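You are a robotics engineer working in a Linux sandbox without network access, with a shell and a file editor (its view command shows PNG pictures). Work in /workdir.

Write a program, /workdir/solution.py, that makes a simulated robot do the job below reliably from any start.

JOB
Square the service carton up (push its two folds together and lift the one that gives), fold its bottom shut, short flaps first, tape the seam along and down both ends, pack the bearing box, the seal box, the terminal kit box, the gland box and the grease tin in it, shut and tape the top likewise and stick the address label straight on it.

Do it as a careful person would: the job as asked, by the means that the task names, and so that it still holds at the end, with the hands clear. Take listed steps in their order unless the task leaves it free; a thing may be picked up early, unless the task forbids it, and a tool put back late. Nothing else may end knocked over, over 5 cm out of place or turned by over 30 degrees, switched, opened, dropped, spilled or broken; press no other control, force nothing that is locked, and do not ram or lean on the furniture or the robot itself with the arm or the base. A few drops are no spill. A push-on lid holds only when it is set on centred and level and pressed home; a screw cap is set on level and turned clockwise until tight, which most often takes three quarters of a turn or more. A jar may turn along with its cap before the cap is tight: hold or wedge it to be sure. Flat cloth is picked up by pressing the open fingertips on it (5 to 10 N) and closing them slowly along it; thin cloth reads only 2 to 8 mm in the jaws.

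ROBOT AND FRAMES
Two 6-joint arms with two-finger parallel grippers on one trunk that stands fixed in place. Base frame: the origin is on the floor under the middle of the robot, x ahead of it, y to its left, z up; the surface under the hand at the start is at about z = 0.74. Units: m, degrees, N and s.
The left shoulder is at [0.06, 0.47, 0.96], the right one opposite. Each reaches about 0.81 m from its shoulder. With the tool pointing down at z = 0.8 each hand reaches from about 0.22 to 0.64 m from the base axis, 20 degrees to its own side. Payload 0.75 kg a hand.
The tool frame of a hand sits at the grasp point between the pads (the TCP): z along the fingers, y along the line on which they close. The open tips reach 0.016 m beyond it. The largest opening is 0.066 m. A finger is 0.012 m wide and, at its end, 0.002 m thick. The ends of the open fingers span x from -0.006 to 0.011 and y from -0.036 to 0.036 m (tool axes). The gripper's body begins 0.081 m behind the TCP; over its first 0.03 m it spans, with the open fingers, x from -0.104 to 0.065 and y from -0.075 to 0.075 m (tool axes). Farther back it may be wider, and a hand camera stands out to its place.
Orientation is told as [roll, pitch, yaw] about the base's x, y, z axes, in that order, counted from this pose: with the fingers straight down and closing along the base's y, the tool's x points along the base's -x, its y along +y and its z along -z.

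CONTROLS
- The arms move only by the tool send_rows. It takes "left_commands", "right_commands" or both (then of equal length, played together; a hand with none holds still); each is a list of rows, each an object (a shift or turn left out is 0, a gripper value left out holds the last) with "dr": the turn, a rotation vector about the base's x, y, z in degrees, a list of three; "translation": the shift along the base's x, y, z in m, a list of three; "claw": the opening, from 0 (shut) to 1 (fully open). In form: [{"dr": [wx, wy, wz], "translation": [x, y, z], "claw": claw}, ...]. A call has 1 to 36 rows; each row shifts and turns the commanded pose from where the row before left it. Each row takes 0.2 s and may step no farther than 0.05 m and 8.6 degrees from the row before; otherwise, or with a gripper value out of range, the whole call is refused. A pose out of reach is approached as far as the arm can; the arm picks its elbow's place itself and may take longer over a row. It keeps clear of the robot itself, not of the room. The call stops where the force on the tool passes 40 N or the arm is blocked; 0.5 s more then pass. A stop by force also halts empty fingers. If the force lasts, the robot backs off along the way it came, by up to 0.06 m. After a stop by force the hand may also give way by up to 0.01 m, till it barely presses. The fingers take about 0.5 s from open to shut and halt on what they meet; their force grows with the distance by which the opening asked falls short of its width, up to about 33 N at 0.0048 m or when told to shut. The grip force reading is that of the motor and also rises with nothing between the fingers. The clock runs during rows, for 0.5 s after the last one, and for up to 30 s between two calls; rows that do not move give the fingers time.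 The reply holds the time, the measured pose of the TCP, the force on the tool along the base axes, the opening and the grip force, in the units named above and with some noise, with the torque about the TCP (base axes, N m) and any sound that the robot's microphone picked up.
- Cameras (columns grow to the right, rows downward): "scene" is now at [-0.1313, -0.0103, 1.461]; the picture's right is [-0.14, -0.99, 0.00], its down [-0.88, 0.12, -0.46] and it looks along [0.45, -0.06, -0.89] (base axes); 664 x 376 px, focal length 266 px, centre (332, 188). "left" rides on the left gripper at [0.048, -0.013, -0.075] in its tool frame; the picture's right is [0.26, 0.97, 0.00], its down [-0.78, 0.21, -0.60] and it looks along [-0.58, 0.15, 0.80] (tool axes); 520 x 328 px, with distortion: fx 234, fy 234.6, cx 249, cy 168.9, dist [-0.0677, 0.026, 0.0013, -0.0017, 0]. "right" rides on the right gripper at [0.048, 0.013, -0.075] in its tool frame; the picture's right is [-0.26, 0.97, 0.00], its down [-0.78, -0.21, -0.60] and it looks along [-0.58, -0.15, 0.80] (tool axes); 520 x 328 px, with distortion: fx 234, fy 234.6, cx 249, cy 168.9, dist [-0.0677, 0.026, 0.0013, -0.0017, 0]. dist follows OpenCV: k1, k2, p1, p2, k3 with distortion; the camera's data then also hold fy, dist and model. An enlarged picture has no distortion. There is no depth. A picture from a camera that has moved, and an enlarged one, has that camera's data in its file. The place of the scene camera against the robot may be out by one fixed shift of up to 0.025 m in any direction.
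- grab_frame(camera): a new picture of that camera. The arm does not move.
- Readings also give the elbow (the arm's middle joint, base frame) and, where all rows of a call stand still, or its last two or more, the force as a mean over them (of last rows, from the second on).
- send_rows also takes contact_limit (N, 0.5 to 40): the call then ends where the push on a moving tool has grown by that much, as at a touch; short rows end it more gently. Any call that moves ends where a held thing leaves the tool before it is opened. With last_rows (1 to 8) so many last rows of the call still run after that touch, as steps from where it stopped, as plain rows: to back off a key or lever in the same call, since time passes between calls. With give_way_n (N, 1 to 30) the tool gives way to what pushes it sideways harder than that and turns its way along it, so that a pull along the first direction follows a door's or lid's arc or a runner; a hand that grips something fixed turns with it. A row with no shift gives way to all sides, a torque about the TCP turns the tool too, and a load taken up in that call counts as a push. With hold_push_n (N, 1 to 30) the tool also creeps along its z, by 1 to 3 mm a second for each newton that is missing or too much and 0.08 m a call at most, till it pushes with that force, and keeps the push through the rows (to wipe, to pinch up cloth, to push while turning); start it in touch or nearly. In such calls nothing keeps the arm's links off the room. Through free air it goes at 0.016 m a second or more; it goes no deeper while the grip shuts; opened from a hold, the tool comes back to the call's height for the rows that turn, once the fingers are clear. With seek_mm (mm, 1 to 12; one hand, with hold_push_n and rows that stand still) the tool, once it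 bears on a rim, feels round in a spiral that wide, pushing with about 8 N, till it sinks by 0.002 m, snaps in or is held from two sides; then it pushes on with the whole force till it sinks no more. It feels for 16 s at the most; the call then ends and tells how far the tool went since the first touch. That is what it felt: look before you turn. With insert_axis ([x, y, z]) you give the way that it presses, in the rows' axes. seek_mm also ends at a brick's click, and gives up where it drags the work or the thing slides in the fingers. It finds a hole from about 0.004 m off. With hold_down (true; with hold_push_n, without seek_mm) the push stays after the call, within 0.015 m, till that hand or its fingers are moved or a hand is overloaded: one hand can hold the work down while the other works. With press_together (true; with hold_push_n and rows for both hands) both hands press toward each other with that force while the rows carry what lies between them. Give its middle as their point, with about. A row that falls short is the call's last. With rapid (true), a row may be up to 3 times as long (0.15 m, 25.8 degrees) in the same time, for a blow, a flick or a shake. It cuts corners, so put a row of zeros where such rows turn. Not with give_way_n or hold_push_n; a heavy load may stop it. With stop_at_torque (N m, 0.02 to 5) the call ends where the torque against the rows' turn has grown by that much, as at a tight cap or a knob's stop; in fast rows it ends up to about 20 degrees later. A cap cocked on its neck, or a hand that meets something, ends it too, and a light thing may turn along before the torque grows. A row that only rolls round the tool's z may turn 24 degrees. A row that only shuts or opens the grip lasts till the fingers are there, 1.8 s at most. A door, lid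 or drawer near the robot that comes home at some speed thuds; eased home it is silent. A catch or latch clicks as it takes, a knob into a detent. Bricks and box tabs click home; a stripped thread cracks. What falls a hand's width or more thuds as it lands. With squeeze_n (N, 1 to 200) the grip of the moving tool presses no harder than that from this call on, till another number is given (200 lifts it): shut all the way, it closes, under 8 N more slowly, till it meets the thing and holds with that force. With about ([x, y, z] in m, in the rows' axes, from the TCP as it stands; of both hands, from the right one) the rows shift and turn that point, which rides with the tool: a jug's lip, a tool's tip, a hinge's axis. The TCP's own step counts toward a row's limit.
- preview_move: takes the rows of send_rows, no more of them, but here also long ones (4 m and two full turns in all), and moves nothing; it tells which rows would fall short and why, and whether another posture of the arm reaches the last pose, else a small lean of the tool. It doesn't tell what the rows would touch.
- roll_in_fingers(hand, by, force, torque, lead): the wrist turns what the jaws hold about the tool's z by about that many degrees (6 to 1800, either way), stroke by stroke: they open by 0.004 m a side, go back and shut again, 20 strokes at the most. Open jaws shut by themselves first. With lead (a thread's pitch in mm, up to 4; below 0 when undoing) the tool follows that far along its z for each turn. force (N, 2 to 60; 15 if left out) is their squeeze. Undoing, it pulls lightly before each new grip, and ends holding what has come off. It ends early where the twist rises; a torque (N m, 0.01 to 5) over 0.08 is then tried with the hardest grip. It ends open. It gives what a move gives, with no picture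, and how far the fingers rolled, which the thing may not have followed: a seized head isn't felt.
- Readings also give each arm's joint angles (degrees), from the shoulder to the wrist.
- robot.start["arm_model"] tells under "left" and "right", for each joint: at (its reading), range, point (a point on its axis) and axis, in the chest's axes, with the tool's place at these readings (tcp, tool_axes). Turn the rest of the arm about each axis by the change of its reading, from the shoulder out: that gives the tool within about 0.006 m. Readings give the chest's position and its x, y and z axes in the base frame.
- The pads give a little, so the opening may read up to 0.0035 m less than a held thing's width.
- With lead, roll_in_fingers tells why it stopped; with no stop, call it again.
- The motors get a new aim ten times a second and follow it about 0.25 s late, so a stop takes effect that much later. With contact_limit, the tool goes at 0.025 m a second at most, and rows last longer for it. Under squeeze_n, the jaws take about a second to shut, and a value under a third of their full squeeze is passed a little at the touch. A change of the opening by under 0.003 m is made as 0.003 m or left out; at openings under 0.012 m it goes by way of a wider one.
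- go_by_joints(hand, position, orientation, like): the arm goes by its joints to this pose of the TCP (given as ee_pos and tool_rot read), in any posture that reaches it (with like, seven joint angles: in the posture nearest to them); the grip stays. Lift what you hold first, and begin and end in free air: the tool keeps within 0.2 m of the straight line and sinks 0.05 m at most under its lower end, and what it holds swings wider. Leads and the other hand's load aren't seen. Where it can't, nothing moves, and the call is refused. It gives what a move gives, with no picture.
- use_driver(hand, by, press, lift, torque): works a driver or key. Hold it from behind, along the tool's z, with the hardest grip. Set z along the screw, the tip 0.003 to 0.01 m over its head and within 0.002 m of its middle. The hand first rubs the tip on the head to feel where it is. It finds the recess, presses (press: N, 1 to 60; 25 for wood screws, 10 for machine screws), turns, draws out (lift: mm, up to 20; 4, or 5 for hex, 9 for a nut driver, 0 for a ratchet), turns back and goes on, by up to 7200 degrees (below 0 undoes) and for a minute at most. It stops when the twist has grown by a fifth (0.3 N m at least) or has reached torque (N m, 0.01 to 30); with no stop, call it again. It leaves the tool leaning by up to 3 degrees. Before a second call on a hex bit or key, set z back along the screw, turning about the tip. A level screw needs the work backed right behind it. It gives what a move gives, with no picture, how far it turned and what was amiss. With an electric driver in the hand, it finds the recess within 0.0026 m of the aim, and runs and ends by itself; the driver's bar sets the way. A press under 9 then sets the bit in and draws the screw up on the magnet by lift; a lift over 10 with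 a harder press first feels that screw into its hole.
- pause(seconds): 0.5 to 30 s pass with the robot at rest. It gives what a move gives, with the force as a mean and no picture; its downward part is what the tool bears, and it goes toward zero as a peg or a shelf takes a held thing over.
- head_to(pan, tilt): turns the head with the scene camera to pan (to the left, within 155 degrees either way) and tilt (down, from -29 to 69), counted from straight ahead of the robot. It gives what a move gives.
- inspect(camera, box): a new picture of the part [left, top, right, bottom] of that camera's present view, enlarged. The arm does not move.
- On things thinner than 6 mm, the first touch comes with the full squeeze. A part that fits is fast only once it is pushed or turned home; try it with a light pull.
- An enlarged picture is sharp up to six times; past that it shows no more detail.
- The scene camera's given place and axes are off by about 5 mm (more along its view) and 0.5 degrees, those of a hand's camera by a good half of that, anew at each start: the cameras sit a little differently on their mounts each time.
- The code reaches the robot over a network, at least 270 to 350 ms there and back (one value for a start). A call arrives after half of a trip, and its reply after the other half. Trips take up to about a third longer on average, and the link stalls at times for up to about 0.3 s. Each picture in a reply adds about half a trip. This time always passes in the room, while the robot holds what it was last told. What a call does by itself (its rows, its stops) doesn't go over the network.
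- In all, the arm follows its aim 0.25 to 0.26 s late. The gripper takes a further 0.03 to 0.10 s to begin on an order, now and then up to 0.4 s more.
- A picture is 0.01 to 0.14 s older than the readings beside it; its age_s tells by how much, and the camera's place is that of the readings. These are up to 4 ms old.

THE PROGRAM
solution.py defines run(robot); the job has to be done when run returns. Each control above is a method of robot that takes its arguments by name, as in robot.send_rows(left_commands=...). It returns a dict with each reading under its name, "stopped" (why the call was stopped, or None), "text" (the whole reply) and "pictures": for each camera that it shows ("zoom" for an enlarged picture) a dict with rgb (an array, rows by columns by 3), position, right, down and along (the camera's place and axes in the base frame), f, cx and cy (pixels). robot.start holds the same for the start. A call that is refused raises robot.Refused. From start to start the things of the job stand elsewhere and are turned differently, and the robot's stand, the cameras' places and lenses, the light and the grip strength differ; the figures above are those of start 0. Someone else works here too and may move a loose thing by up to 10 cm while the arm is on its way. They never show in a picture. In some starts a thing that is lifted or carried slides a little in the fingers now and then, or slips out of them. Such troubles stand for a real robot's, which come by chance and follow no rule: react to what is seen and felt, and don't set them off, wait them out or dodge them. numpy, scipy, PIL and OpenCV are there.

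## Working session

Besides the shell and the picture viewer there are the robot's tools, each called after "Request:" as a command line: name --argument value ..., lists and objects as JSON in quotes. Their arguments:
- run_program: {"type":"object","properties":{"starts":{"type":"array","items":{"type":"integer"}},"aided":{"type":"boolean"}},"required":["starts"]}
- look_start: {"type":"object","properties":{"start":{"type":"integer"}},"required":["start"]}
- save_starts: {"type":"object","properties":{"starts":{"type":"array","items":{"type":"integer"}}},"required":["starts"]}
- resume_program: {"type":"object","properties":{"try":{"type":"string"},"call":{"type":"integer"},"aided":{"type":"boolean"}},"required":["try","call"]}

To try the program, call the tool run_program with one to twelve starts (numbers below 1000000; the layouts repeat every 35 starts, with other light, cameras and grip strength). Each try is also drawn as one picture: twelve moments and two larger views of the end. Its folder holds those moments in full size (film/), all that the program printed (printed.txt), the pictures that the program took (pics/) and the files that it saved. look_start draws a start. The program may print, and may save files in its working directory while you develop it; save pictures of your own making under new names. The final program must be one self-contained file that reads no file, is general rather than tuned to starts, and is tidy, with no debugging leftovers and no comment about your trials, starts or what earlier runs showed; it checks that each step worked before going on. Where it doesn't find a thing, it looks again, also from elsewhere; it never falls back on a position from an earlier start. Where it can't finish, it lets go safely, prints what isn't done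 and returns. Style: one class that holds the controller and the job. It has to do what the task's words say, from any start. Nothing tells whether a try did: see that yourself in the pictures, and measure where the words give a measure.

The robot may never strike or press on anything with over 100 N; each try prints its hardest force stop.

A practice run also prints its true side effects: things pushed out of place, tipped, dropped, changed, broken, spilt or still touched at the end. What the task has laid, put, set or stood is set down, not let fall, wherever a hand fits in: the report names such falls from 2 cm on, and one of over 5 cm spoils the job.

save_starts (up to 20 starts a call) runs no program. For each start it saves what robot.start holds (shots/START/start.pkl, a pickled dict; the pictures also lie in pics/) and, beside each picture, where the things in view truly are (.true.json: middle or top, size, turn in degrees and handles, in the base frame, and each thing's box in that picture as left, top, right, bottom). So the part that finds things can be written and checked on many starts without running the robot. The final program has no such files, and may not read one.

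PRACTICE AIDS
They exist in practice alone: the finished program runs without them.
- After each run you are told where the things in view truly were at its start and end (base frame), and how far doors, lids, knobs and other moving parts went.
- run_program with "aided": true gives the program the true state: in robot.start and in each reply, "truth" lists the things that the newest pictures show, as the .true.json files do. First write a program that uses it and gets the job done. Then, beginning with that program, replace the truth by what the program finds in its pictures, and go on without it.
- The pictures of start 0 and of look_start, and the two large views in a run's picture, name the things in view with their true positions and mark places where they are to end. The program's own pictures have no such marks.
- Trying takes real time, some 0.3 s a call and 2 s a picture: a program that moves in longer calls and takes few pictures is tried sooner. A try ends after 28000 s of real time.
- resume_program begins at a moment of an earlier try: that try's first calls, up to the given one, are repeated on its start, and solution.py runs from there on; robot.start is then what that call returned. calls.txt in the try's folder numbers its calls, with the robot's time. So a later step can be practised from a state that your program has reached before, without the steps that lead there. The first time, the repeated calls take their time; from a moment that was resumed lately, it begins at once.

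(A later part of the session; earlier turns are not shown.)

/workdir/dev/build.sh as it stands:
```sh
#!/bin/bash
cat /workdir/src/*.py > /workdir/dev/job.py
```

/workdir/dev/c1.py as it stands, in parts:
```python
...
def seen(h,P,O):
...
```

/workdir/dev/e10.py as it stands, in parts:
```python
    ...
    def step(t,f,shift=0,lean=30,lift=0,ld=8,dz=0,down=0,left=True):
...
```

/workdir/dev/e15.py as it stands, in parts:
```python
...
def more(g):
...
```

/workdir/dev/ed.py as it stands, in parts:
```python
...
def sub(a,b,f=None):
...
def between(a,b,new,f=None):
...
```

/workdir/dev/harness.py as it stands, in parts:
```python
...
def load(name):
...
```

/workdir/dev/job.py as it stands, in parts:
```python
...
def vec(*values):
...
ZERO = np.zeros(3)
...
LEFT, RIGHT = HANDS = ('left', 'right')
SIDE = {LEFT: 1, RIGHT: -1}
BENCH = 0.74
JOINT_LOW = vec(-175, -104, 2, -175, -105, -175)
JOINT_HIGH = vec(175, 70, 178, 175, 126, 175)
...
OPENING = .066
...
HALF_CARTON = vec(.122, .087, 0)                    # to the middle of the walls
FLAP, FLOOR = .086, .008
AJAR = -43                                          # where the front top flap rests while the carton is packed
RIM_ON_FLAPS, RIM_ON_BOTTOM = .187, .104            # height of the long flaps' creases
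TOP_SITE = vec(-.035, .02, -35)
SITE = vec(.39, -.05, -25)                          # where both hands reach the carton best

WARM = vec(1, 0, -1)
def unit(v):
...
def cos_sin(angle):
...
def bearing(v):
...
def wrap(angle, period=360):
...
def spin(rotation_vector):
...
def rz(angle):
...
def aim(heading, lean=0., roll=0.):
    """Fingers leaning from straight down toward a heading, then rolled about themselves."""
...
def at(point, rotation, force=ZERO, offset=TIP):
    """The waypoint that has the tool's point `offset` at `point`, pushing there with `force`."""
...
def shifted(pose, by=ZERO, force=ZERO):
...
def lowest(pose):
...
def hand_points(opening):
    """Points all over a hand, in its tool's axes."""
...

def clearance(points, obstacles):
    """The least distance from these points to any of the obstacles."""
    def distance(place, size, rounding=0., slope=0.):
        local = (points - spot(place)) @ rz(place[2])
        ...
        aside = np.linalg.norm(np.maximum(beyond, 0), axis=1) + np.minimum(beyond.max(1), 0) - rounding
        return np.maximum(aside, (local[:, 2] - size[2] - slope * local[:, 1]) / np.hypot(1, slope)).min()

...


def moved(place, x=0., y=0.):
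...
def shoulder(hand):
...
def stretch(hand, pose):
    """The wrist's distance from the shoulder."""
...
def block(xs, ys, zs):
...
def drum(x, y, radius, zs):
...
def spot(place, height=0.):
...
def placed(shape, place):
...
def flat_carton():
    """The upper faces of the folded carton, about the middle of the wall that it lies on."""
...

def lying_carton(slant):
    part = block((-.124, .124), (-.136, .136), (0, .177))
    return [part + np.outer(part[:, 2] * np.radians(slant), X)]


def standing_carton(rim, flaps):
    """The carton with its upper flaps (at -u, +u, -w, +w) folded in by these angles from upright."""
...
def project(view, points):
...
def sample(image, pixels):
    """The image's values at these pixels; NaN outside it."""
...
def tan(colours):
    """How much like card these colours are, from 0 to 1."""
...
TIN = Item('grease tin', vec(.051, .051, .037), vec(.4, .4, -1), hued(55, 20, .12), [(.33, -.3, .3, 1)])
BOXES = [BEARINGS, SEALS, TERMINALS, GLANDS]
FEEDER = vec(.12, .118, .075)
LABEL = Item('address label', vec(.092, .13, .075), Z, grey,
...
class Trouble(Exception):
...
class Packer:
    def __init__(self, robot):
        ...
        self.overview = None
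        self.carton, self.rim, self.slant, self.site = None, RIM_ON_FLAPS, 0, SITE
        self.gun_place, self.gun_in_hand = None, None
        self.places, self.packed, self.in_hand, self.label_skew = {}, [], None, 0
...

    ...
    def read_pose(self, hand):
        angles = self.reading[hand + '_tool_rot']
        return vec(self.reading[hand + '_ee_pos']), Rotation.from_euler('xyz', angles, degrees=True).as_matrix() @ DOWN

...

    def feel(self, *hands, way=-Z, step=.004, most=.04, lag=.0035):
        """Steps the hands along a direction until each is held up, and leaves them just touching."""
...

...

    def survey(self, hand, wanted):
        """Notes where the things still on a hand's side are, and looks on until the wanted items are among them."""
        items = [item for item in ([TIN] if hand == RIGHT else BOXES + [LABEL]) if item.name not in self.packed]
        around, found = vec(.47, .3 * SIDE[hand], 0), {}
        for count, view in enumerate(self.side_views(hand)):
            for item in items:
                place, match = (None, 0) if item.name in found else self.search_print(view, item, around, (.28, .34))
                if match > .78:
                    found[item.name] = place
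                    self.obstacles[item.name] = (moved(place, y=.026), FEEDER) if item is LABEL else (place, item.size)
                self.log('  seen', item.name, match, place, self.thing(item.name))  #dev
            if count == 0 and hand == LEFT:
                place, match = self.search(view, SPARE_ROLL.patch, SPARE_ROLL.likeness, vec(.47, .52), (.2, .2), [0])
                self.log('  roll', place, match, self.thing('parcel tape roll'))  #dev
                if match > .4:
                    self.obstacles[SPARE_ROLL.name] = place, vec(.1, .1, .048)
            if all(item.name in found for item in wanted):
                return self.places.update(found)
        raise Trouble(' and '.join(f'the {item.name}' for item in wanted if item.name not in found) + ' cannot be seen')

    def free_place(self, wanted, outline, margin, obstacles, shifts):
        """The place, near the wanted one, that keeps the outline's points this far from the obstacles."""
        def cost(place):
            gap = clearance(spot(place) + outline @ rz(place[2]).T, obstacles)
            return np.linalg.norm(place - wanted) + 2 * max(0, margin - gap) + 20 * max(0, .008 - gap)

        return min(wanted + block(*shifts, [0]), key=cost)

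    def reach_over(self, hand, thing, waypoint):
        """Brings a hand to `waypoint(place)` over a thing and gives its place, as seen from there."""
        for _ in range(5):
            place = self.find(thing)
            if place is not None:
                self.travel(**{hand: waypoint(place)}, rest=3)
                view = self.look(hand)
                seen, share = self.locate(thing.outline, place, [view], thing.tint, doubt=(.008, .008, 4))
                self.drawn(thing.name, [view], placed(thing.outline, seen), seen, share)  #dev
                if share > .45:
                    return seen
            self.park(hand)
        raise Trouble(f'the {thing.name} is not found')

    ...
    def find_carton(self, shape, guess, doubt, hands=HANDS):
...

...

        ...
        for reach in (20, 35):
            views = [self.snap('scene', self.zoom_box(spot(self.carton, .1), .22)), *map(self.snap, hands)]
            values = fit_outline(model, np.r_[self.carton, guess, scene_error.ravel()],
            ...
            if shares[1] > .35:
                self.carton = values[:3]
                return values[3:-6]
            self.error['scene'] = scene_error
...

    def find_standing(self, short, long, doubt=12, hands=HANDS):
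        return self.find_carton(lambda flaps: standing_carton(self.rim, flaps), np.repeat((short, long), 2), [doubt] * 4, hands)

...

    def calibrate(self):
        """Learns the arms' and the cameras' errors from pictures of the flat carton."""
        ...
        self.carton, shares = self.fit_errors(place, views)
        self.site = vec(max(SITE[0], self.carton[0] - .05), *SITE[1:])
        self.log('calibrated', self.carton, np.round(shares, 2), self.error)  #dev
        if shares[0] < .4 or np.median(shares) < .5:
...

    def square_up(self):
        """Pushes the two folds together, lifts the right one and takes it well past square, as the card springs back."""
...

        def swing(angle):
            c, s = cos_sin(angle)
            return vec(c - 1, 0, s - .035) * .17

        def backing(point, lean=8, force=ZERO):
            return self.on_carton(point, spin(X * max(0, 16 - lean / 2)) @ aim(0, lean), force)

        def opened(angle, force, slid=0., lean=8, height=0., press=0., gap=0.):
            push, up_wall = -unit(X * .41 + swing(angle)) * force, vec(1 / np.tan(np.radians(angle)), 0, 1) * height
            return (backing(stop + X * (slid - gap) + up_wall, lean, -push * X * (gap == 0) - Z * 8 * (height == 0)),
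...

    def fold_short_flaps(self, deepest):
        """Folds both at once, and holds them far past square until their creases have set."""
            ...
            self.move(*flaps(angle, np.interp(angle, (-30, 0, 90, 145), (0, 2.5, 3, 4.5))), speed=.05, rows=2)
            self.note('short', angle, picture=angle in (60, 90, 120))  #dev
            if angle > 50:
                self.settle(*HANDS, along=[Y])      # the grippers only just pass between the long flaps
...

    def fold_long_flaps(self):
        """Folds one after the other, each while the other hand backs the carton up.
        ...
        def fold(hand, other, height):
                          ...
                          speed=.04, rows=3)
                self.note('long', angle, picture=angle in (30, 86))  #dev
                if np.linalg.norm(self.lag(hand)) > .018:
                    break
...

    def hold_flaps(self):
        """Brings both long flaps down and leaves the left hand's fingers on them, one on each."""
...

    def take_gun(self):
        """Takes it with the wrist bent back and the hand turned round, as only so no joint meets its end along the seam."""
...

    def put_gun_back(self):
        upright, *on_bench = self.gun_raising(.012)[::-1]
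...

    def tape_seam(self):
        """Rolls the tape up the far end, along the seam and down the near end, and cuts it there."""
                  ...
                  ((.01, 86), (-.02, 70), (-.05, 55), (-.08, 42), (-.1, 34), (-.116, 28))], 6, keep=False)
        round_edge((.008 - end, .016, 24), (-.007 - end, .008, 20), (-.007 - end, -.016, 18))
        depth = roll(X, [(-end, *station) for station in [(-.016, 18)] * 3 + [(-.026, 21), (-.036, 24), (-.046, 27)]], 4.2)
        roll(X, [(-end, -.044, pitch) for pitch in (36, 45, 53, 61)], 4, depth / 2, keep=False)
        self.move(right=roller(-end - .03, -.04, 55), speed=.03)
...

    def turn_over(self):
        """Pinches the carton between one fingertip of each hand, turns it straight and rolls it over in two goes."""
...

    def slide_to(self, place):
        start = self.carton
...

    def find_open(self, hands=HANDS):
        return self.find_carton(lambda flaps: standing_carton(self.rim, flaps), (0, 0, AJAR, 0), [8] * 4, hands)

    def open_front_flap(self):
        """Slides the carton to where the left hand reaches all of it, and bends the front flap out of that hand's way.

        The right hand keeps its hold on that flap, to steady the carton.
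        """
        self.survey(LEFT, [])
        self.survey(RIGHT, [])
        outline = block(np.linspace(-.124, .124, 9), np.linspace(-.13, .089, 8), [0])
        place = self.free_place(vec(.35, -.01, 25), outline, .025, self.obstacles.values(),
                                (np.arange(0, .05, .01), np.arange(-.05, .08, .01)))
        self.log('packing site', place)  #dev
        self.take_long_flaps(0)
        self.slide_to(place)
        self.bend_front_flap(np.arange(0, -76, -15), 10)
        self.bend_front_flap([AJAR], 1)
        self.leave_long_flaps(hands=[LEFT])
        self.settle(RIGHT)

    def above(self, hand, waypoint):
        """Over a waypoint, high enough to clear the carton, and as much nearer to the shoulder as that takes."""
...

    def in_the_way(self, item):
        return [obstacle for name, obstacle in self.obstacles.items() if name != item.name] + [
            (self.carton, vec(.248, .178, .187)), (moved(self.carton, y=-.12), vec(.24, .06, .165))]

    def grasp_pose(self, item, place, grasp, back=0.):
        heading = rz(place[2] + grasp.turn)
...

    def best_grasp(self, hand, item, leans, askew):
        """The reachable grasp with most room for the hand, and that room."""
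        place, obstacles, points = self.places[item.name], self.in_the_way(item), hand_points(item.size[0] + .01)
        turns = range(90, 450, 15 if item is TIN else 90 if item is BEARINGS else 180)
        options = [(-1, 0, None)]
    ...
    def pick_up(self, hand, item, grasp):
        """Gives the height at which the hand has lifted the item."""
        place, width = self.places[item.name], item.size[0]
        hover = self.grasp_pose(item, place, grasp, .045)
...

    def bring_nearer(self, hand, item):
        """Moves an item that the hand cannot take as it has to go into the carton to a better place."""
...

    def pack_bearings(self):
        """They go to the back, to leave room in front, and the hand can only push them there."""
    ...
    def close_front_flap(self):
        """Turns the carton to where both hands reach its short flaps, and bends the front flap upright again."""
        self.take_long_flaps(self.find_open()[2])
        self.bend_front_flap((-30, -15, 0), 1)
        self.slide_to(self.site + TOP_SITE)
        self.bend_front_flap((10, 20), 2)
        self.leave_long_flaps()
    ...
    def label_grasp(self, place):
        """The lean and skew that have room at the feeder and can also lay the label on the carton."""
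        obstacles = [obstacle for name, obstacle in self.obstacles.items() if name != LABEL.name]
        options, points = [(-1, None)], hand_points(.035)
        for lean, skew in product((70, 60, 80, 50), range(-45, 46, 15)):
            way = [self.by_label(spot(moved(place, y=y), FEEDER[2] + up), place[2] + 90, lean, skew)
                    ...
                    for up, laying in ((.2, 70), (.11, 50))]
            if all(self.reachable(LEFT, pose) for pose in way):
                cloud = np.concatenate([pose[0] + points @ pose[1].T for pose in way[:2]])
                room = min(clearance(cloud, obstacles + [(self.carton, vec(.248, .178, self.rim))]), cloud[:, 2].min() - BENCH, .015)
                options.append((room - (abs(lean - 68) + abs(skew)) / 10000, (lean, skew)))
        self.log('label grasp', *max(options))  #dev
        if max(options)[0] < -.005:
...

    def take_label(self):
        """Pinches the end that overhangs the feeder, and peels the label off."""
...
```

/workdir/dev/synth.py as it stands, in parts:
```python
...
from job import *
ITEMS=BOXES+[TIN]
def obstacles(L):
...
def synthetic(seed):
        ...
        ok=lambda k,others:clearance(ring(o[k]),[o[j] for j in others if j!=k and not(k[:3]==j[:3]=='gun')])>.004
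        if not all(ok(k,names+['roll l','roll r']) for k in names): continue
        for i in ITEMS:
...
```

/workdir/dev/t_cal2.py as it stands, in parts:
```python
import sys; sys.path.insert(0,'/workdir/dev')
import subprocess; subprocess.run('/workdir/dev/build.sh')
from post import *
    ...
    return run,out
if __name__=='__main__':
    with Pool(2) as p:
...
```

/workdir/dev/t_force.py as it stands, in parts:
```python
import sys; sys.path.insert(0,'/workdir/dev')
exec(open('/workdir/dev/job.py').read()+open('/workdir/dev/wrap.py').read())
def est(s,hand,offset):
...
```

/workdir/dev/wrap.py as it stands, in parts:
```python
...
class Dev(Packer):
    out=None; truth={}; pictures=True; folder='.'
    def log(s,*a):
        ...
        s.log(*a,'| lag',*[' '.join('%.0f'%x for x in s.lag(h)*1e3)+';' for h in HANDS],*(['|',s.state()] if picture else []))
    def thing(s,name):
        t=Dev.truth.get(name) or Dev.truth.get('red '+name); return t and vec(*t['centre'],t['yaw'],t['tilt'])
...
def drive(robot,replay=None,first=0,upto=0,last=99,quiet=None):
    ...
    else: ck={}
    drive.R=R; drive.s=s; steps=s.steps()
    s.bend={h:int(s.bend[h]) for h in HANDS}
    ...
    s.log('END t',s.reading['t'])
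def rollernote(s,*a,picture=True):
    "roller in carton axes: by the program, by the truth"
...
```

```bash
cd /workdir; python3 dev/t_lay.py; grep -n "STEP\|END" runs/094_start22/dbg.txt | cut -c1-80 | awk '{printf "%s | ", $0}'; sed -n 1,60p dev/harness.py
```

```text
{'bearing box': [0.052, 0.052, 0.034], 'seal box': [0.045, 0.06, 0.024], 'terminal kit box': [0.05, 0.078, 0.036], 'gland box': [0.048, 0.07, 0.032], 'grease tin': [0.051, 0.051, 0.037], 'address label': [0.076, 0.114, 0.0], 'parcel tape roll': [0.108, 0.108, 0.048], 'red tape gun': [0.307, 0.125, 0.058], 'label feeder': [0.12, 0.118, 0.075], 'leaflet': [0.42, 0.193, 0.265]}
1:[0] STEP 0 find the carton t 0 | 4:[45] STEP 1 square the carton up t 115.1 | 27:[119] STEP 2 stand it bottom up t 228.4 | 31:[141] STEP 3 fold the short bottom flaps t 268.7 | 47:[180] STEP 4 turn it lengthwise t 339.6 | 49:[192] STEP 5 fold the long bottom flaps t 368.6 | 63:[222] STEP 6 hold the bottom shut t 414.2 | 66:[234] STEP 7 take the tape gun t 436.6 | 71:[252] STEP 8 tape the bottom t 476.9 | 127:[361] STEP 9 put the tape gun back t 636.3 | 128:[370] STEP 10 turn the carton over t 669 | 143:[420] STEP 11 open it t 769.3 | 156:[447] STEP 12 pack the bearing box t 837.1 | 170:[485] STEP 13 pack the seal box t 912.4 | 183:[523] STEP 14 pack the terminal kit box t 991.8 | 194:[555] STEP 15 pack the gland box t 1052.1 | 212:[594] STEP 16 pack the grease tin t 1135.8 | 220:[631] STEP 17 bend the front flap up again t 1199.1 | 227:[660] STEP 18 fold the short top flaps t 1253.8 | 243:[697] STEP 19 turn the carton back t 1322.5 | 247:[716] STEP 20 fold the long top flaps t 1356.8 | 265:[755] STEP 21 hold the top shut t 1415.3 | 268:[766] STEP 22 take the tape gun again t 1437.2 | 273:[783] STEP 23 tape the top t 1478.1 | 330:[886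] STEP 24 put the tape gun back again t 1628.9 | 331:[895] STEP 25 take the label t 1661.8 | 339:[916] STEP 26 stick the label on t 1702.2 | 346:[950] END t 1801.9 | """Development only: records every call, and replays the first calls of an earlier try."""
import pickle, os, sys, numpy as np, cv2, json
class Mismatch(BaseException): pass
def pack(r):
    if not isinstance(r,dict): return r
    r=dict(r); P={}
    for c,p in r.get('pictures',{}).items():
        p=dict(p); p['rgb']=cv2.imencode('.png',np.ascontiguousarray(p['rgb']),[cv2.IMWRITE_PNG_COMPRESSION,1])[1].tobytes(); P[c]=p
    r['pictures']=P; return r
def unpack(r):
    if not isinstance(r,dict): return r
    r=dict(r); P={}
    for c,p in r.get('pictures',{}).items():
        p=dict(p); p['rgb']=cv2.imdecode(np.frombuffer(p['rgb'],'u1'),1); P[c]=p
    r['pictures']=P; return r
def rundir(name):
    name=str(name)
    if os.path.isdir(name): return name
    import glob
    g=glob.glob('/workdir/runs/%s*'%(name.zfill(3)+'_' if name.isdigit() else name)); return sorted(g)[0]
def load(name):
    out=[]
    with open(rundir(name)+'/log.pkl','rb') as f:
        while True:
            try: out.append(pickle.load(f))
            except EOFError: return out
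def same(a,b):
    if isinstance(a,dict): return isinstance(b,dict) and a.keys()==b.keys() and all(same(a[k],b[k]) for k in a)
    if isinstance(a,(list,tuple,np.ndarray)): return isinstance(b,(list,tuple,np.ndarray)) and len(a)==len(b) and all(same(x,y) for x,y in zip(a,b))
    if isinstance(a,(float,np.floating)): return abs(a-b)<2e-5
    return a==b
class OffRefused(Exception): pass
class Rec:
    def __init__(s,robot,replay=None,upto=0,strict=True):
        s._r=robot; s.n=0; s._log=load(replay) if replay else None; s._upto=upto if replay else 0; s._strict=strict
        s.Refused=robot.Refused if robot else OffRefused
        s._f=open('log.pkl','wb') if robot else None
        first=s._log[0] if replay else ('start',{},pack(robot.start))
        s.start=unpack(first[2]); s._w(first)
    def _w(s,e):
        if s._f: pickle.dump(e,s._f); s._f.flush()
    def __getattr__(s,name):
        def call(**kw):
            s.n+=1
            if s.n<=s._upto:
                if s.n>=len(s._log): raise Mismatch(s.n-1,'end of log')
                e=s._log[s.n]
                if e[0]!=name or (s._strict and not same(e[1],kw)): raise Mismatch(s.n-1,name,e[0])
                s._w(e)
                if isinstance(e[2],str): raise s.Refused(e[2])
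                return unpack(e[2])
            try: r=getattr(s._r,name)(**kw)
            except s._r.Refused as x:
                s._w((name,kw,str(x))); raise
            s._w((name,kw,pack(r))); return r
        return call
```

View /workdir/dev/v.png

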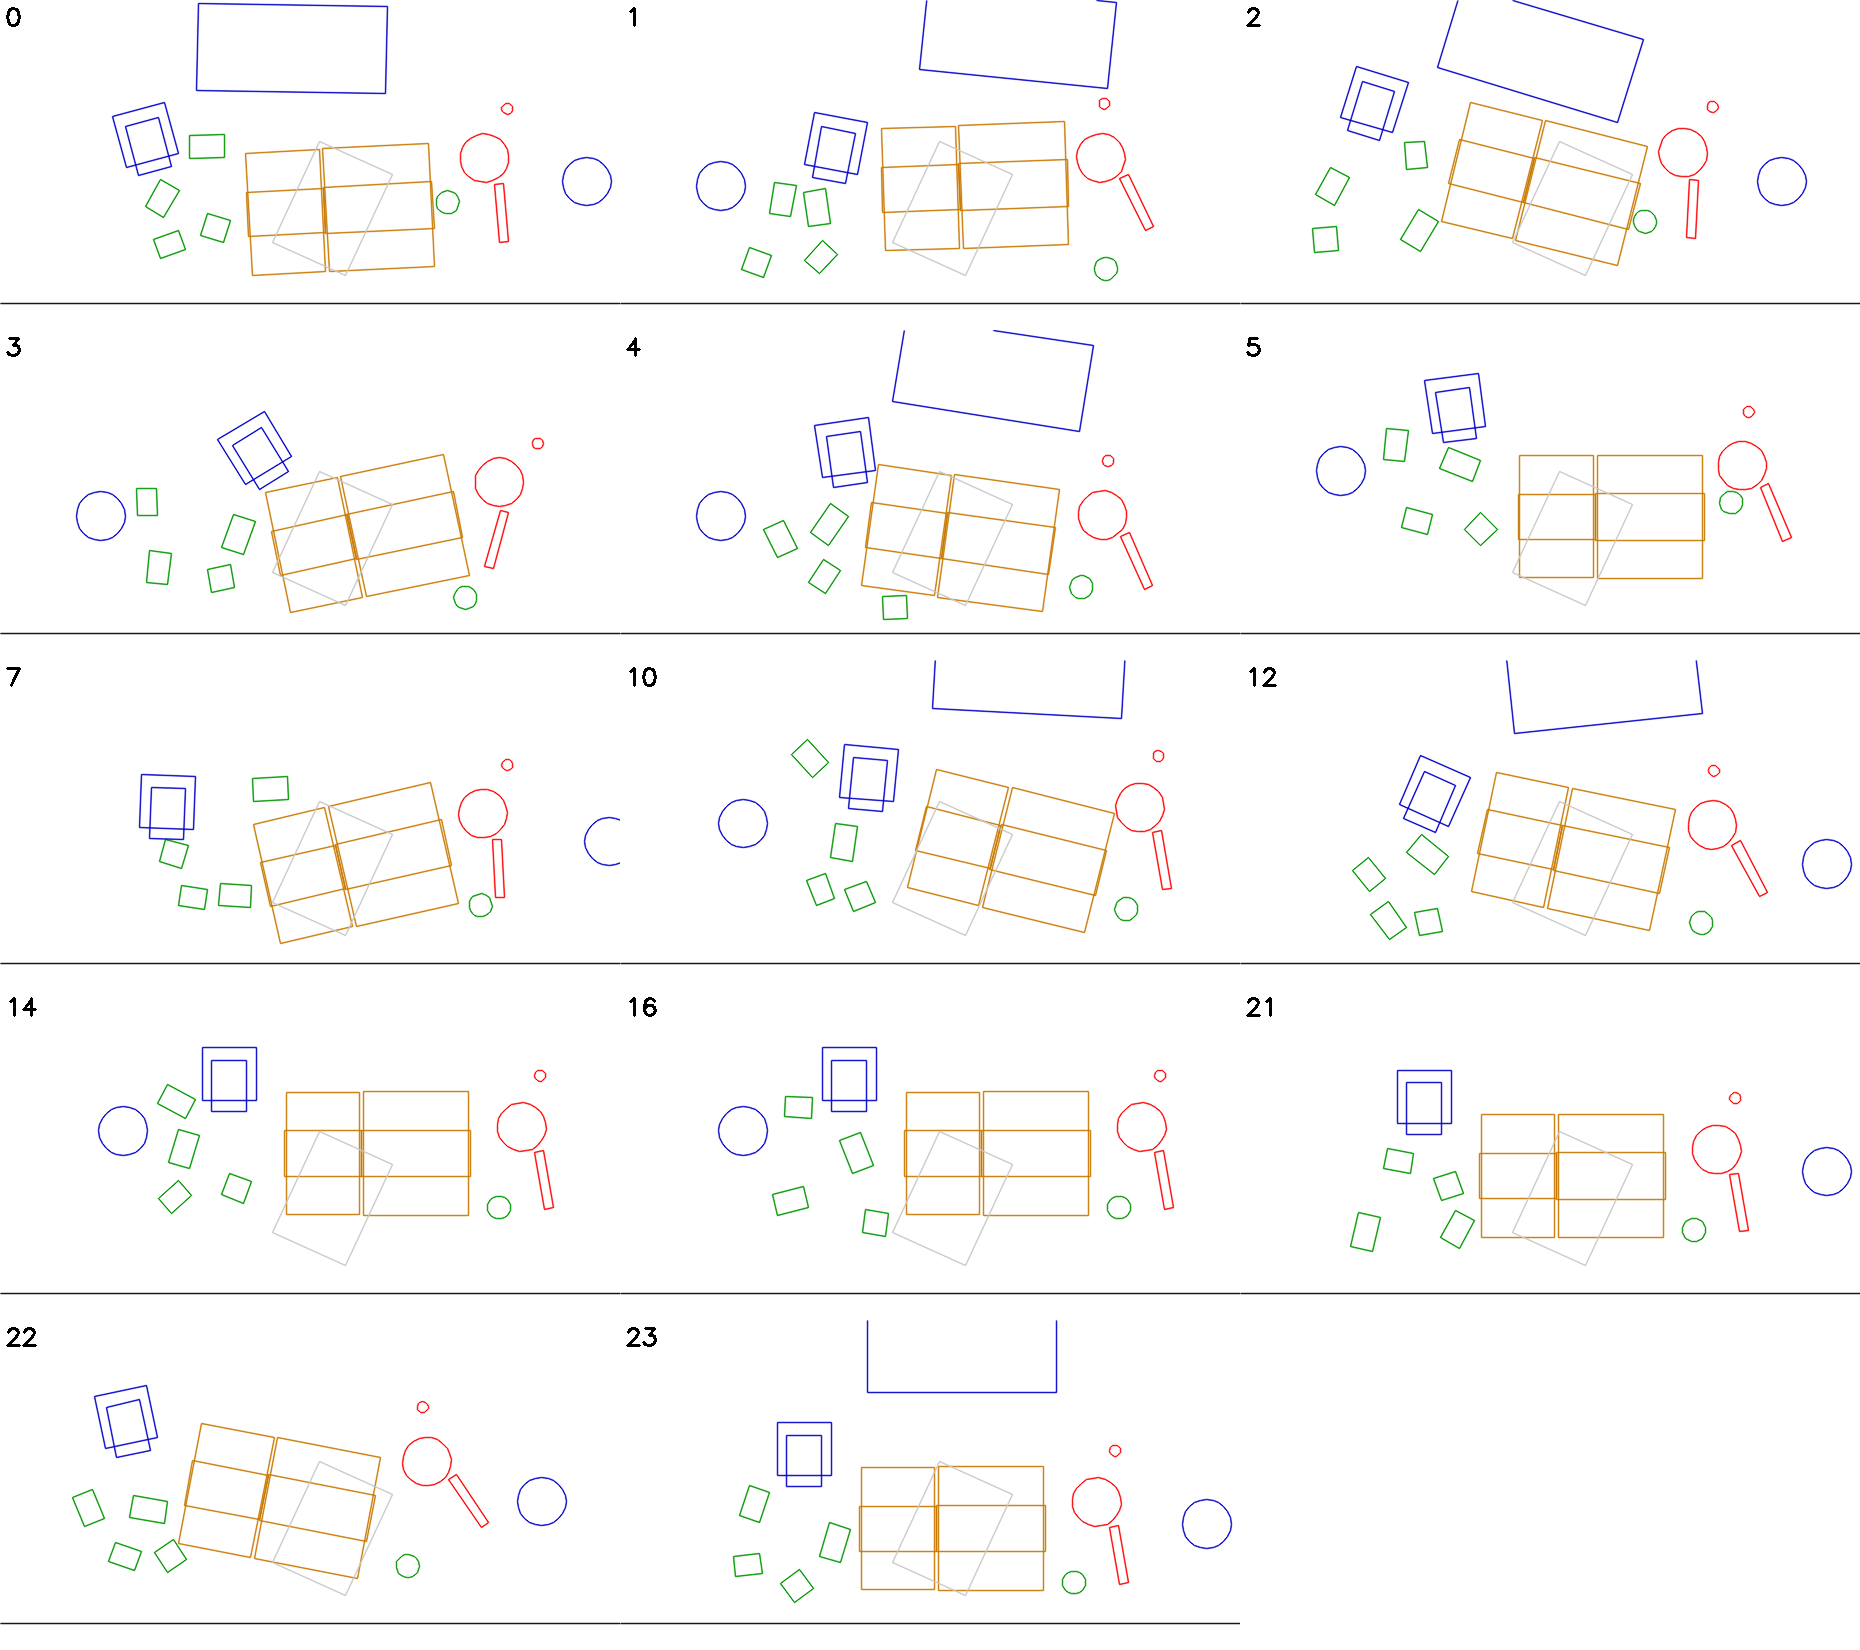

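```bash
cd /workdir; cp -r src dev/src_094; cat > /tmp/e1.py <<'EOF'
from ed import *
# ---- head
sub("""TOP_SITE = vec(-.035, .02, -35)
SITE = vec(.39, -.05, -25)                          # where both hands reach the carton best
""","""SITE = vec(.36, -.03, -25)                          # where both hands reach the carton best
SWEEP = .17                                         # the room that it needs there to be turned
PUSHER, PUSHING_PAD = np.diag([1., 1, 1]), vec(0, -.02, .016)
""")
sub("PUSHER, PUSHING_PAD = np.diag([1., 1, 1]), vec(0, -.02, .016)\n","PUSHING_PAD = vec(0, -.02, .016)                    # on the right hand, as it squares the carton up\n")
sub("""def clearance(points, obstacles):
    \"\"\"The least distance from these points to any of the obstacles.\"\"\"
    def distance(place, size, rounding=0., slope=0.):""","""def swept(poses, opening):
    points = hand_points(opening)
    return np.concatenate([pose[0] + points @ pose[1].T for pose in poses])


def clearance(points, obstacles):
    \"\"\"The least distance from these points to any of the obstacles: blocks, each as (place, size[, corner radius]).\"\"\"
    def distance(place, size, rounding=0.):""")
sub("(local[:, 2] - size[2] - slope * local[:, 1]) / np.hypot(1, slope)).min()","local[:, 2] - size[2]).min()")
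sub("""def lying_carton(slant):
    part = block((-.124, .124), (-.136, .136), (0, .177))
""","""def swing(angle):
    \"\"\"How far the right fold has moved when the flat carton has opened by this angle.\"\"\"
    c, s = cos_sin(angle)
    return vec(c - 1, 0, s - .035) * .17


def lying_carton(half, slant=0.):
    part = block((-half[0], half[0]), (-half[1], half[1]), (0, 2 * half[2]))
""")
sub("FLAP, FLOOR = .086, .008\n","""ON_ITS_SIDE, ON_ITS_END = vec(.124, .137, .089), vec(.089, .095, .124)      # half sizes, flaps toward the robot
FLAP, FLOOR = .086, .008
""")
sub("BOXES = [BEARINGS, SEALS, TERMINALS, GLANDS]\n","GOODS = {LEFT: [BEARINGS, SEALS, TERMINALS, GLANDS], RIGHT: [TIN]}\n")
# ---- arms
sub("""        self.carton, self.rim, self.slant, self.site = None, RIM_ON_FLAPS, 0, SITE
""","""        self.carton, self.shape, self.rim, self.flaps, self.slant = None, flat_carton(), RIM_ON_FLAPS, None, 0
        self.edge, self.site, self.push_line, self.slide = 0, SITE, 0, 0
""")
sub("""    def feel(self, *hands,""","""    def lower(self, *hands, by):
        \"\"\"Goes down through what should be free air, and gives up if it is not.\"\"\"
        for _ in range(count := int(np.ceil(by / .012))):
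            self.shift(**dict.fromkeys(hands, -Z * by / count), speed=.06)
            if min(self.lag(hand)[2] for hand in hands) < -.008:
                raise Trouble('something is in the way of a hand')

    def feel(self, *hands,""")
# ---- eyes
between("    def survey(self, hand, wanted):","    def reach_over(",'''    def survey(self, hand, wanted):
        """Notes where the things still on a hand's side are, and looks on until the wanted items are among them."""
        items = [item for item in GOODS[hand] + [LABEL] * (hand == LEFT) if item.name not in self.packed]
        around, found = vec(.47, .3 * SIDE[hand], 0), {}
        for count, view in enumerate(self.side_views(hand)):
            for item in items:
                place, match = (None, 0) if item.name in found else self.search_print(view, item, around, (.28, .34))
                if match > .78:
                    found[item.name] = place
                    self.obstacles[item.name] = ((moved(place, y=.026), FEEDER) if item is LABEL else
                                                 (place, item.size, item.size[0] / 2 * (item is TIN)))
                self.seen(item.name, match, place)  #dev
            if count == 0:
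                self.survey_tools(hand, view)
            if all(item.name in found or item.name in self.packed for item in wanted):
                return self.places.update(found)
        raise Trouble(' and '.join(f'the {item.name}' for item in wanted if item.name not in found) + ' cannot be seen')

    def survey_tools(self, hand, view):
        if hand == LEFT:
            place, match = self.search(view, SPARE_ROLL.patch, SPARE_ROLL.likeness, vec(.47, .52), (.2, .2), [0])
            if match > .4:
                self.obstacles[SPARE_ROLL.name] = place, vec(.108, .108, .048), .054
        elif (place := self.find(GUN)) is not None:
            self.obstacles['roll on the gun'] = moved(place, -.105, .06), vec(.11, .11, .058), .055
            self.obstacles[GUN.name] = moved(place, -.142, .02), vec(.31, .05, .055)

    def crowding(self, points, margin):
        """How far things come within this margin of the points; those that have to stay where they are count more."""
        goods = [item.name for hand in HANDS for item in GOODS[hand]]
        return sum(max(0, margin - clearance(points, [obstacle])) * (1 if name in goods else 4)
                   for name, obstacle in self.obstacles.items())

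    def free_places(self, wanted, outline, margin, obstacles, xs, ys):
        """Places near the wanted one, those first that keep the outline's points this far from the obstacles."""
        def cost(place):
            gap = clearance(placed([outline], place)[0], obstacles)
            return np.linalg.norm(place - wanted) + 2 * max(0, margin - gap) + 20 * max(0, .008 - gap)

        return sorted(block(xs, ys, wanted[2:]), key=cost)

''')
# ---- erect
sub("""                self.carton = values[:3]
                return values[3:-6]""","""                self.carton, self.shape = values[:3], shape(values[3:-6])
                return values[3:-6]""")
sub("self.zoom_box(spot(self.carton, .1), .22)), *map","self.zoom_box(placed(self.shape, self.carton)[0].mean(0), .22)), *map") if 0 else None
between("    def find_standing(","    def calibrate(",'''    def find_again(self):
        self.find_carton(lambda _: self.shape, [], [])

    def find_standing(self, short, long, doubt=12, hands=HANDS):
        self.flaps = self.find_carton(lambda flaps: standing_carton(self.rim, flaps),
                                      np.r_[short, short, np.broadcast_to(long, 2)], [doubt] * 4, hands)

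    def bulk(self):
        """The carton as an obstacle."""
        corners = np.concatenate(self.shape)
        return moved(self.carton, *(corners.min(0) + corners.max(0))[:2] / 2), np.r_[np.ptp(corners, axis=0)[:2], corners[:, 2].max()]

    def find_flat(self):
        self.overview = self.snap('scene')
        place, match = self.search(self.corrected(self.overview), flat_carton(), tan, vec(.45, 0), (.35, .6),
                                   range(-135, -44, 3), .004)
        self.log('flat', place, match)  #dev
        if match < .4:
            raise Trouble('the flat carton is not in sight')
        return place

    def find_edge(self):
        """The bench's front edge, where its light top ends."""
        view, xs = self.corrected(self.overview), np.arange(.37, .19, -.004)
        rows = sample(view['rgb'], project(view, block(xs, np.arange(-.55, .55, .01), [BENCH]).reshape(len(xs), -1, 3)))
        light = np.nanpercentile(rows.mean(2), 60, axis=1)
        return next((x for x, here in zip(xs, light) if here < .85 * light[0]), xs[-1])

''')
sub("""        self.site = vec(max(SITE[0], self.carton[0] - .05), *SITE[1:])
        self.log('calibrated', self.carton,""","""        self.edge = self.find_edge()
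        self.log('calibrated', self.carton, self.edge,""")
between("    def square_up(self):","    def fold_short_flaps(",'''    def backing(self, point, lean=8, force=ZERO):
        """The left hand's waypoint that has its shut fingers behind the left fold."""
        return self.on_carton(point, spin(X * max(0, 16 - lean / 2)) @ aim((lean - 8) * .45, lean), force)

    def squaring(self, stop, fold, angle, force, slid=0., lean=8, height=0., press=0., gap=0.):
        """Both hands' waypoints when the carton has opened by `angle`, from where they met its two folds."""
        push, up_wall = -unit(X * .41 + swing(angle)) * force, vec(1 / np.tan(np.radians(angle)), 0, 1) * height
        return (self.backing(stop + X * (slid - gap) + up_wall, lean, -push * X * (gap == 0) - Z * 8 * (height == 0)),
                self.on_carton(fold + X * slid + swing(angle), aim(180, 20, 90), push - Z * press, PUSHING_PAD))

    def squaring_stages(self, slide):
        """On the way the carton is slid to the right, so that the left hand can lean away from the rising wall."""
        room = max(slide, .11)
        return [(42, 5), (48, 4, 0, 10, .003), (54, 4, .035, 22, .004), (64, 3, .07, 36, .007), (77, 3, .1, 47, .009),
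                (86, 3, room, 52, .01), (88, 2.5, room, 52, .01, 12), (88, 2.5, room, 52, .015, 12, .012),
                (88, 2.5, room, 38, .07, 12, .012), (88, 2.5, room, 38, .07, 12), (88, 2.5, room, 38, .07),
                (88, 2.5, slide, 38, .07), (102, 2.5, slide, 38, .07), (102, 1, slide, 38, .07, 7)]

    def plan_squaring(self):
        """Chooses the line along which the folds are pushed and how far the carton is slid. Gives the space that takes."""
        options, least = [], np.clip(self.carton[1] + .045, .04, .17)
        for line, slide in product((0, -.018, .018, -.036, .036), np.minimum(least + vec(0, .02, .04), .17)):
            ways = list(zip(*(self.squaring(vec(-.13, line, 0), vec(.3, line, 0), *stage)
                              for stage in [(2, 0), *self.squaring_stages(slide)])))
            wall = block([slide - .124], np.arange(-.136, .137, .017), np.arange(0, .125, .015))
            wall[:, 0] -= wall[:, 2] * 1.07
            space = np.r_[swept(ways[0], 0), swept(ways[1], .04), placed([wall], self.carton)[0]]
            strain = sum(max(0, max(stretch(hand, pose) for pose in way) - .54) for hand, way in zip(HANDS, ways))
            options.append((self.crowding(space, .015) + strain + (abs(line) + slide) / 10, line, slide, space))
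        _, self.push_line, self.slide, space = min(options, key=lambda option: option[0])
        self.log('plan', self.push_line, self.slide, {k: c for k, o in self.obstacles.items() if (c := clearance(space, [o])) < .02})  #dev
        return space

    def make_room(self):
        """Chooses the site for the work, and moves aside the goods that lie in its way."""
        for _ in range(7):
            self.survey(LEFT, GOODS[LEFT] + [LABEL])
            self.survey(RIGHT, GOODS[RIGHT])
            self.site = min(block([np.clip(self.edge + .1, SITE[0], .4)], np.arange(-.07, .005, .01), SITE[2:]), key=lambda site: (
                self.crowding(spot(site, .1)[None] * (1, 1, 0), SWEEP + .01) + abs(site[1] - SITE[1]) / 5))
            space = self.plan_squaring() if self.bulk()[1][2] < .02 else spot(self.site)[None]
            goods = [(hand, item) for hand in HANDS for item in GOODS[hand]
                     if min(clearance(spot(self.site)[None], [self.obstacles[item.name]]) - SWEEP,
                            clearance(space, [self.obstacles[item.name]]) - .004) < 0]
            self.log('site', self.site, [item.name for _, item in goods])  #dev
            if not goods:
                return
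            self.put_aside(*goods[0])
        raise Trouble('there is no room for the carton')

    def square_up(self):
        """Pushes the two folds together, lifts the right one and takes it well past square, as the card springs back."""
        def beside_folds(height):
            return [shifted(pose, Z * height)
                    for pose in self.squaring(vec(-.13, self.push_line, 0), vec(.3, self.push_line, 0), 2, 0)]

        def opened(*stage):
            return self.squaring(stop, fold, *stage)

        def corner(angle, force=0., press=0.):
            return self.on_carton(fold + swing(angle) + vec(self.slide + .004, 0, -.002), spin(X * 20) @ aim(180, 6, 90),
                                  -X * force - Z * press, vec(0, -OPENING / 2, .016))

        def span():
            return np.linalg.norm(self.carton_point(RIGHT, PUSHING_PAD) - self.carton_point(LEFT))

        self.travel(*beside_folds(.09), claw={LEFT: 1, RIGHT: .6}, rest=3)
        views = [self.look(hand) for hand in HANDS]
        self.carton, share = self.locate(self.shape, self.carton, views, doubt=(.005, .005, 1))
        self.drawn('carton', views, placed(self.shape, self.carton), self.carton, share)  #dev
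        if share < .4:
            raise Trouble('the flat carton has been moved')
        u = rz(self.carton[2]) @ X
        self.move(*beside_folds(.08), claw={LEFT: 0}, rest=3)
        self.settle(*HANDS)
        self.lower(*HANDS, by=.055)
        self.settle(*HANDS)
        self.lower(*HANDS, by=.015)
        self.feel(*HANDS)
        beside, stop = self.goal[RIGHT], self.carton_point(LEFT)
        self.log('bench', stop, self.carton_point(RIGHT, PUSHING_PAD))  #dev
        if max(stop[2], self.carton_point(RIGHT, PUSHING_PAD)[2]) > .006:
            raise Trouble('the fingers have not got down to the bench')
        for hover in (.009, .0105, .0075, .009, .012, .006):
            self.move(self.backing(stop, force=-Z * 5), shifted(beside, Z * hover))
            self.settle(RIGHT)
            for _ in range(14):
                self.shift(right=-u * .004, speed=.03)
                self.settle(RIGHT, rounds=1, along=(Y, Z))
                if self.lag(RIGHT) @ u < -.006:
                    break
            stop, fold = self.carton_point(LEFT), self.carton_point(RIGHT, PUSHING_PAD)
            self.move(*opened(2, 16), rows=4, sliding=0)
            flat = span()
            self.note('pushed', stop, fold, flat, picture=False)  #dev
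            for angle, force in ((6, 18), (13, 15), (20, 11), (30, 7)):
                self.move(*opened(angle, force), rows=4, speed=.05)
            self.note('angle', angle, span() - flat, self.carton_point(RIGHT, PUSHING_PAD) - fold - swing(angle))  #dev
            if -.017 < span() - flat < -.006:
                break
            self.move(*opened(2, 6), speed=.05)
            self.move(right=shifted(beside, Z * .03))
        else:
            raise Trouble('the carton does not open')
        for stage in self.squaring_stages(self.slide):
            self.move(*opened(*stage), rows=4, speed=.05)
            if stage[0] in (64, 86, 102): self.note('open', stage[0])  #dev
        self.move(right=corner(103, 1, 8), claw=1, rows=3)
        self.shift(left=Z * .06 - u * .14)
        self.move(right=[corner(110, 1, 5), corner(120, 0, 4), corner(130, 0, 4), corner(137, 0, 5)], rows=3, speed=.05)
        self.call('pause', seconds=5)
        self.note('over')  #dev
        self.move(right=[corner(angle) for angle in (127, 117, 107, 97)], speed=.06)
        self.shift(right=u * .02 + Z * .03)
        self.shift(right=u * .06 + Z * .05)
        self.carton = moved(self.carton, self.slide)
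        self.slant, = self.find_carton(lambda slant: lying_carton(ON_ITS_SIDE, *slant), [8], [10])
        if abs(self.slant) > 30:
            raise Trouble('the carton has not stayed open')

    def tip_up(self, half, upright, lean, above, spread):
        """Takes the lying carton by the two upright flaps that point at the robot, and stands it on its far end.

        The hands lean by `lean` and grip `above` the middle. They spread the flaps on the way, to spare the wrists.
        """
        start = self.carton

        def holding(hand, tip, lift=0., back=0., slant=0.):
            c, s = cos_sin(tip)
            along, body = spin(Y * slant) @ Z, spin(-X * tip)
            flap = spin(along * SIDE[hand] * -spread * np.clip((tip - 30) / 50, 0, 1)) @ -Y
            fingers = -flap * cos_sin(lean)[1] - along * cos_sin(lean)[0]
            across = unit(np.cross(along, fingers))
            point = vec((.002 - half[0]) * SIDE[hand], .09 - half[1], 0) + flap * .059 + along * above - fingers * back
            middle = vec(np.radians(slant) * half[2], 0, half[2] * c + half[1] * s + lift)
            place = start + (upright - start) * (min(1, tip / 35), min(1, tip / 35), tip / 90)
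            return at(spot(place) + rz(place[2]) @ (middle + body @ point),
                      rz(place[2]) @ body @ np.c_[np.cross(across, fingers), across, fingers])

        def both(*stages, **options):
            self.move(*([holding(hand, *stage) for stage in stages] for hand in HANDS), **options)

        self.travel(*(holding(hand, 0, .03, .07, self.slant) for hand in HANDS), claw=.8)
        both((0, 0, .06, self.slant))
        self.settle(*HANDS)
        both((0, 0, 0, self.slant), speed=.06)
        self.settle(*HANDS)
        self.grip(0, *HANDS)
        self.note('gripped', self.opening(LEFT), self.opening(RIGHT))  #dev
        self.load = dict.fromkeys(HANDS, (.6, ZERO))
        both((0, .04), speed=.08)
        both((15, .04), (30, .04), (45, .04), (60, .03), (75, .025), (90, .02), turning=30)
        self.load = dict.fromkeys(HANDS, (0, ZERO))
        self.note('stood', self.opening(LEFT), self.opening(RIGHT))  #dev
        both((90, 0), speed=.04)
        self.feel(*HANDS, lag=.003)
        self.grip(.5, *HANDS)
        for out, up in ((spread / 1300, .035), (.05, .02)):
            self.shift(vec(0, out, up), vec(0, -out, up))
        self.carton, self.slant = upright, 0

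    def stand_up(self):
        """Stands the open carton bottom up on its top flaps."""
        self.tip_up(ON_ITS_SIDE, vec(max(self.site[0] - .015, self.edge + .1), self.site[1] + .015, -90), 62, .04, 40)
        self.find_standing(-15, 0)

''')
sub("self.crowding(spot(site, .1)[None] * (1, 1, 0), SWEEP + .01)","self.crowding(spot(site)[None], SWEEP + .01)")
sub("            self.note('short', angle, picture=angle in (60, 90, 120))  #dev\n","            if angle in (90, 120): self.note('short', angle)  #dev\n")
sub("                self.note('long', angle, picture=angle in (30, 86))  #dev\n","                if angle in (30, 86): self.note('long', angle)  #dev\n")
# ---- tape
sub("round_edge((.008 - end, .016, 24), (-.007 - end, .008, 20), (-.007 - end, -.016, 18))","round_edge((.008 - end, .016, 26), (-.007 - end, .008, 23), (-.007 - end, -.016, 21))")
sub("[(-.016, 18)] * 3 + [(-.026, 21), (-.036, 24), (-.046, 27)]","[(-.016, 21)] * 3 + [(-.026, 24), (-.036, 27), (-.046, 30)]")
sub("for pitch in (36, 45, 53, 61)]","for pitch in (38, 46, 54, 61)]")
# ---- pack
between("    def turn_over(self):","    def slide_to(",'''    def lay_on_end(self):
        """Pinches the carton between one fingertip of each hand, turns it straight and rolls it onto its far end."""
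        def pinching(place, height, roll, gap=0., push=13.):
            turn = rz(place[2])
            return [at(spot(place, height) + turn @ Y * SIDE[hand] * (.089 + gap),
                       turn @ spin(Y * roll) @ aim(-90 * SIDE[hand], 52, -90 * SIDE[hand]),
                       turn @ Y * -SIDE[hand] * push * (gap == 0), vec(0, -SIDE[hand] * OPENING / 2, .016)) for hand in HANDS]

        def both(*stages, **options):
            self.move(*map(list, zip(*(pinching(*stage) for stage in stages))), **options)

        def carry(end, first, last):
            start, middle = self.carton, .1235      # standing or lying, the height of its centre of mass
            top = middle + .01 + (last - first) * .0006
            self.travel(*pinching(start, .23, first, .03), claw=1)
            both((start, middle, first, .02), speed=.1)
            self.settle(*HANDS)
            both((start, middle, first, 0, 0), (start, middle, first), rows=4, speed=.04)
            both((start, top, first), (end, top, first), speed=.06, turning=20)
            self.note('lifted')  #dev
            both(*((end, top, roll) for roll in np.linspace(first, last, 10)), turning=20)
            both((end, middle + .012, last), speed=.06)
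            both((end, middle - .003, last), speed=.02)
            self.note('down')  #dev
            both((end, middle, last, 0, 0), (end, middle + .005, last, .02), (end, .23, last * .5, .03), rows=3, speed=.1)
            self.carton = end

        self.find_standing(90, 90, 3)
        carry(self.site * (1, 1, 0), 0, 0)
        carry(vec(max(.41, self.edge + .13), self.site[1], 0), -48, 42)
        self.carton = self.carton + (-.028, 0, -90)
        self.find_carton(lambda _: lying_carton(ON_ITS_END), [], [])

    def stand_on_bottom(self):
        self.tip_up(ON_ITS_END, vec(max(self.site[0] - .01, self.edge + .09), self.site[1], -90), 68, .025, 30)
        self.carton, self.rim = self.carton * (1, 1, 0), RIM_ON_BOTTOM
        self.find_standing(0, -10, 8)

    def by_flap(self, hand, angle=0., radius=.059, press=0.):
        """The waypoint from which a hand grips the long top flap on its side."""
        rotation = spin(X * SIDE[hand] * angle) @ aim(0, 20 * (hand == LEFT))
        return shifted(self.on_flap(Y * SIDE[hand], angle, rotation, radius, 0, aside=X * -.02 * SIDE[hand]), force=-Z * press)

    def take_long_flaps(self):
        angles = {LEFT: self.flaps[3], RIGHT: self.flaps[2]}
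        self.travel(*(shifted(self.by_flap(hand, angles[hand], .12), Z * abs(angles[hand]) * .001) for hand in HANDS), claw=.6)
        self.move(*(self.by_flap(hand, angles[hand], .12) for hand in HANDS))
        self.settle(*HANDS)
        self.move(*(self.by_flap(hand, angles[hand]) for hand in HANDS), speed=.06)
        self.settle(*HANDS)
        self.grip(0, *HANDS)
        self.note('gripped', self.opening(LEFT), self.opening(RIGHT))  #dev
        self.move(*([self.by_flap(hand, angles[hand] * share) for share in (2 / 3, 1 / 3, 0)] for hand in HANDS), turning=20)

''')
between("    def find_open(self","    def above(",'''    def open_front_flap(self):
        """Slides the carton to where the left hand reaches all of it, and bends the front flap out of that hand's way.

        The right hand keeps its hold on that flap, to steady the carton.
        """
        for hand in HANDS:
            self.survey(hand, [])
        outline, x = block(np.linspace(-.124, .124, 9), np.linspace(-.13, .089, 8), [0]), max(.35, self.edge + .075)
        place = self.free_places(vec(x, -.01, 25), outline, .025, self.obstacles.values(),
                                 x + np.arange(0, .03, .01), np.arange(-.06, .07, .01))[0]
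        self.log('packing site', place)  #dev
        self.take_long_flaps()
        self.slide_to(place)
        self.bend_front_flap(np.arange(0, -76, -15), 10)
        self.bend_front_flap([AJAR], 1)
        self.leave_long_flaps(hands=[LEFT])
        self.settle(RIGHT)

''')
between("    def in_the_way(self","    def grasp_pose(",'''    def in_the_way(self, item):
        return [obstacle for name, obstacle in self.obstacles.items() if name != item.name] + [self.bulk()]

''')
sub('''    def best_grasp(self, hand, item, leans, askew):
        """The reachable grasp with most room for the hand, and that room."""
        place, obstacles, points = self.places[item.name], self.in_the_way(item), hand_points(item.size[0] + .01)
''','''    def best_grasp(self, hand, item, place, leans, askew=False):
        """The reachable grasp with most room for the hand, and that room."""
        obstacles, points = self.in_the_way(item), hand_points(item.size[0] + .01)
''')
between("    def bring_nearer(","    def pack_bearings(",'''    def put_aside(self, hand, item):
        """Moves an item to a place where it is out of the way and easy to take."""
        grasp = self.best_grasp(hand, item, self.places[item.name], (20, 10, 0, 30, 40, 50), True)[1]
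        if grasp is None:
            raise Trouble(f'the {item.name} is out of reach')
        reserved = [(self.site, vec(2, 2, 1) * SWEEP, SWEEP)]
        if self.bulk()[1][2] < .02:
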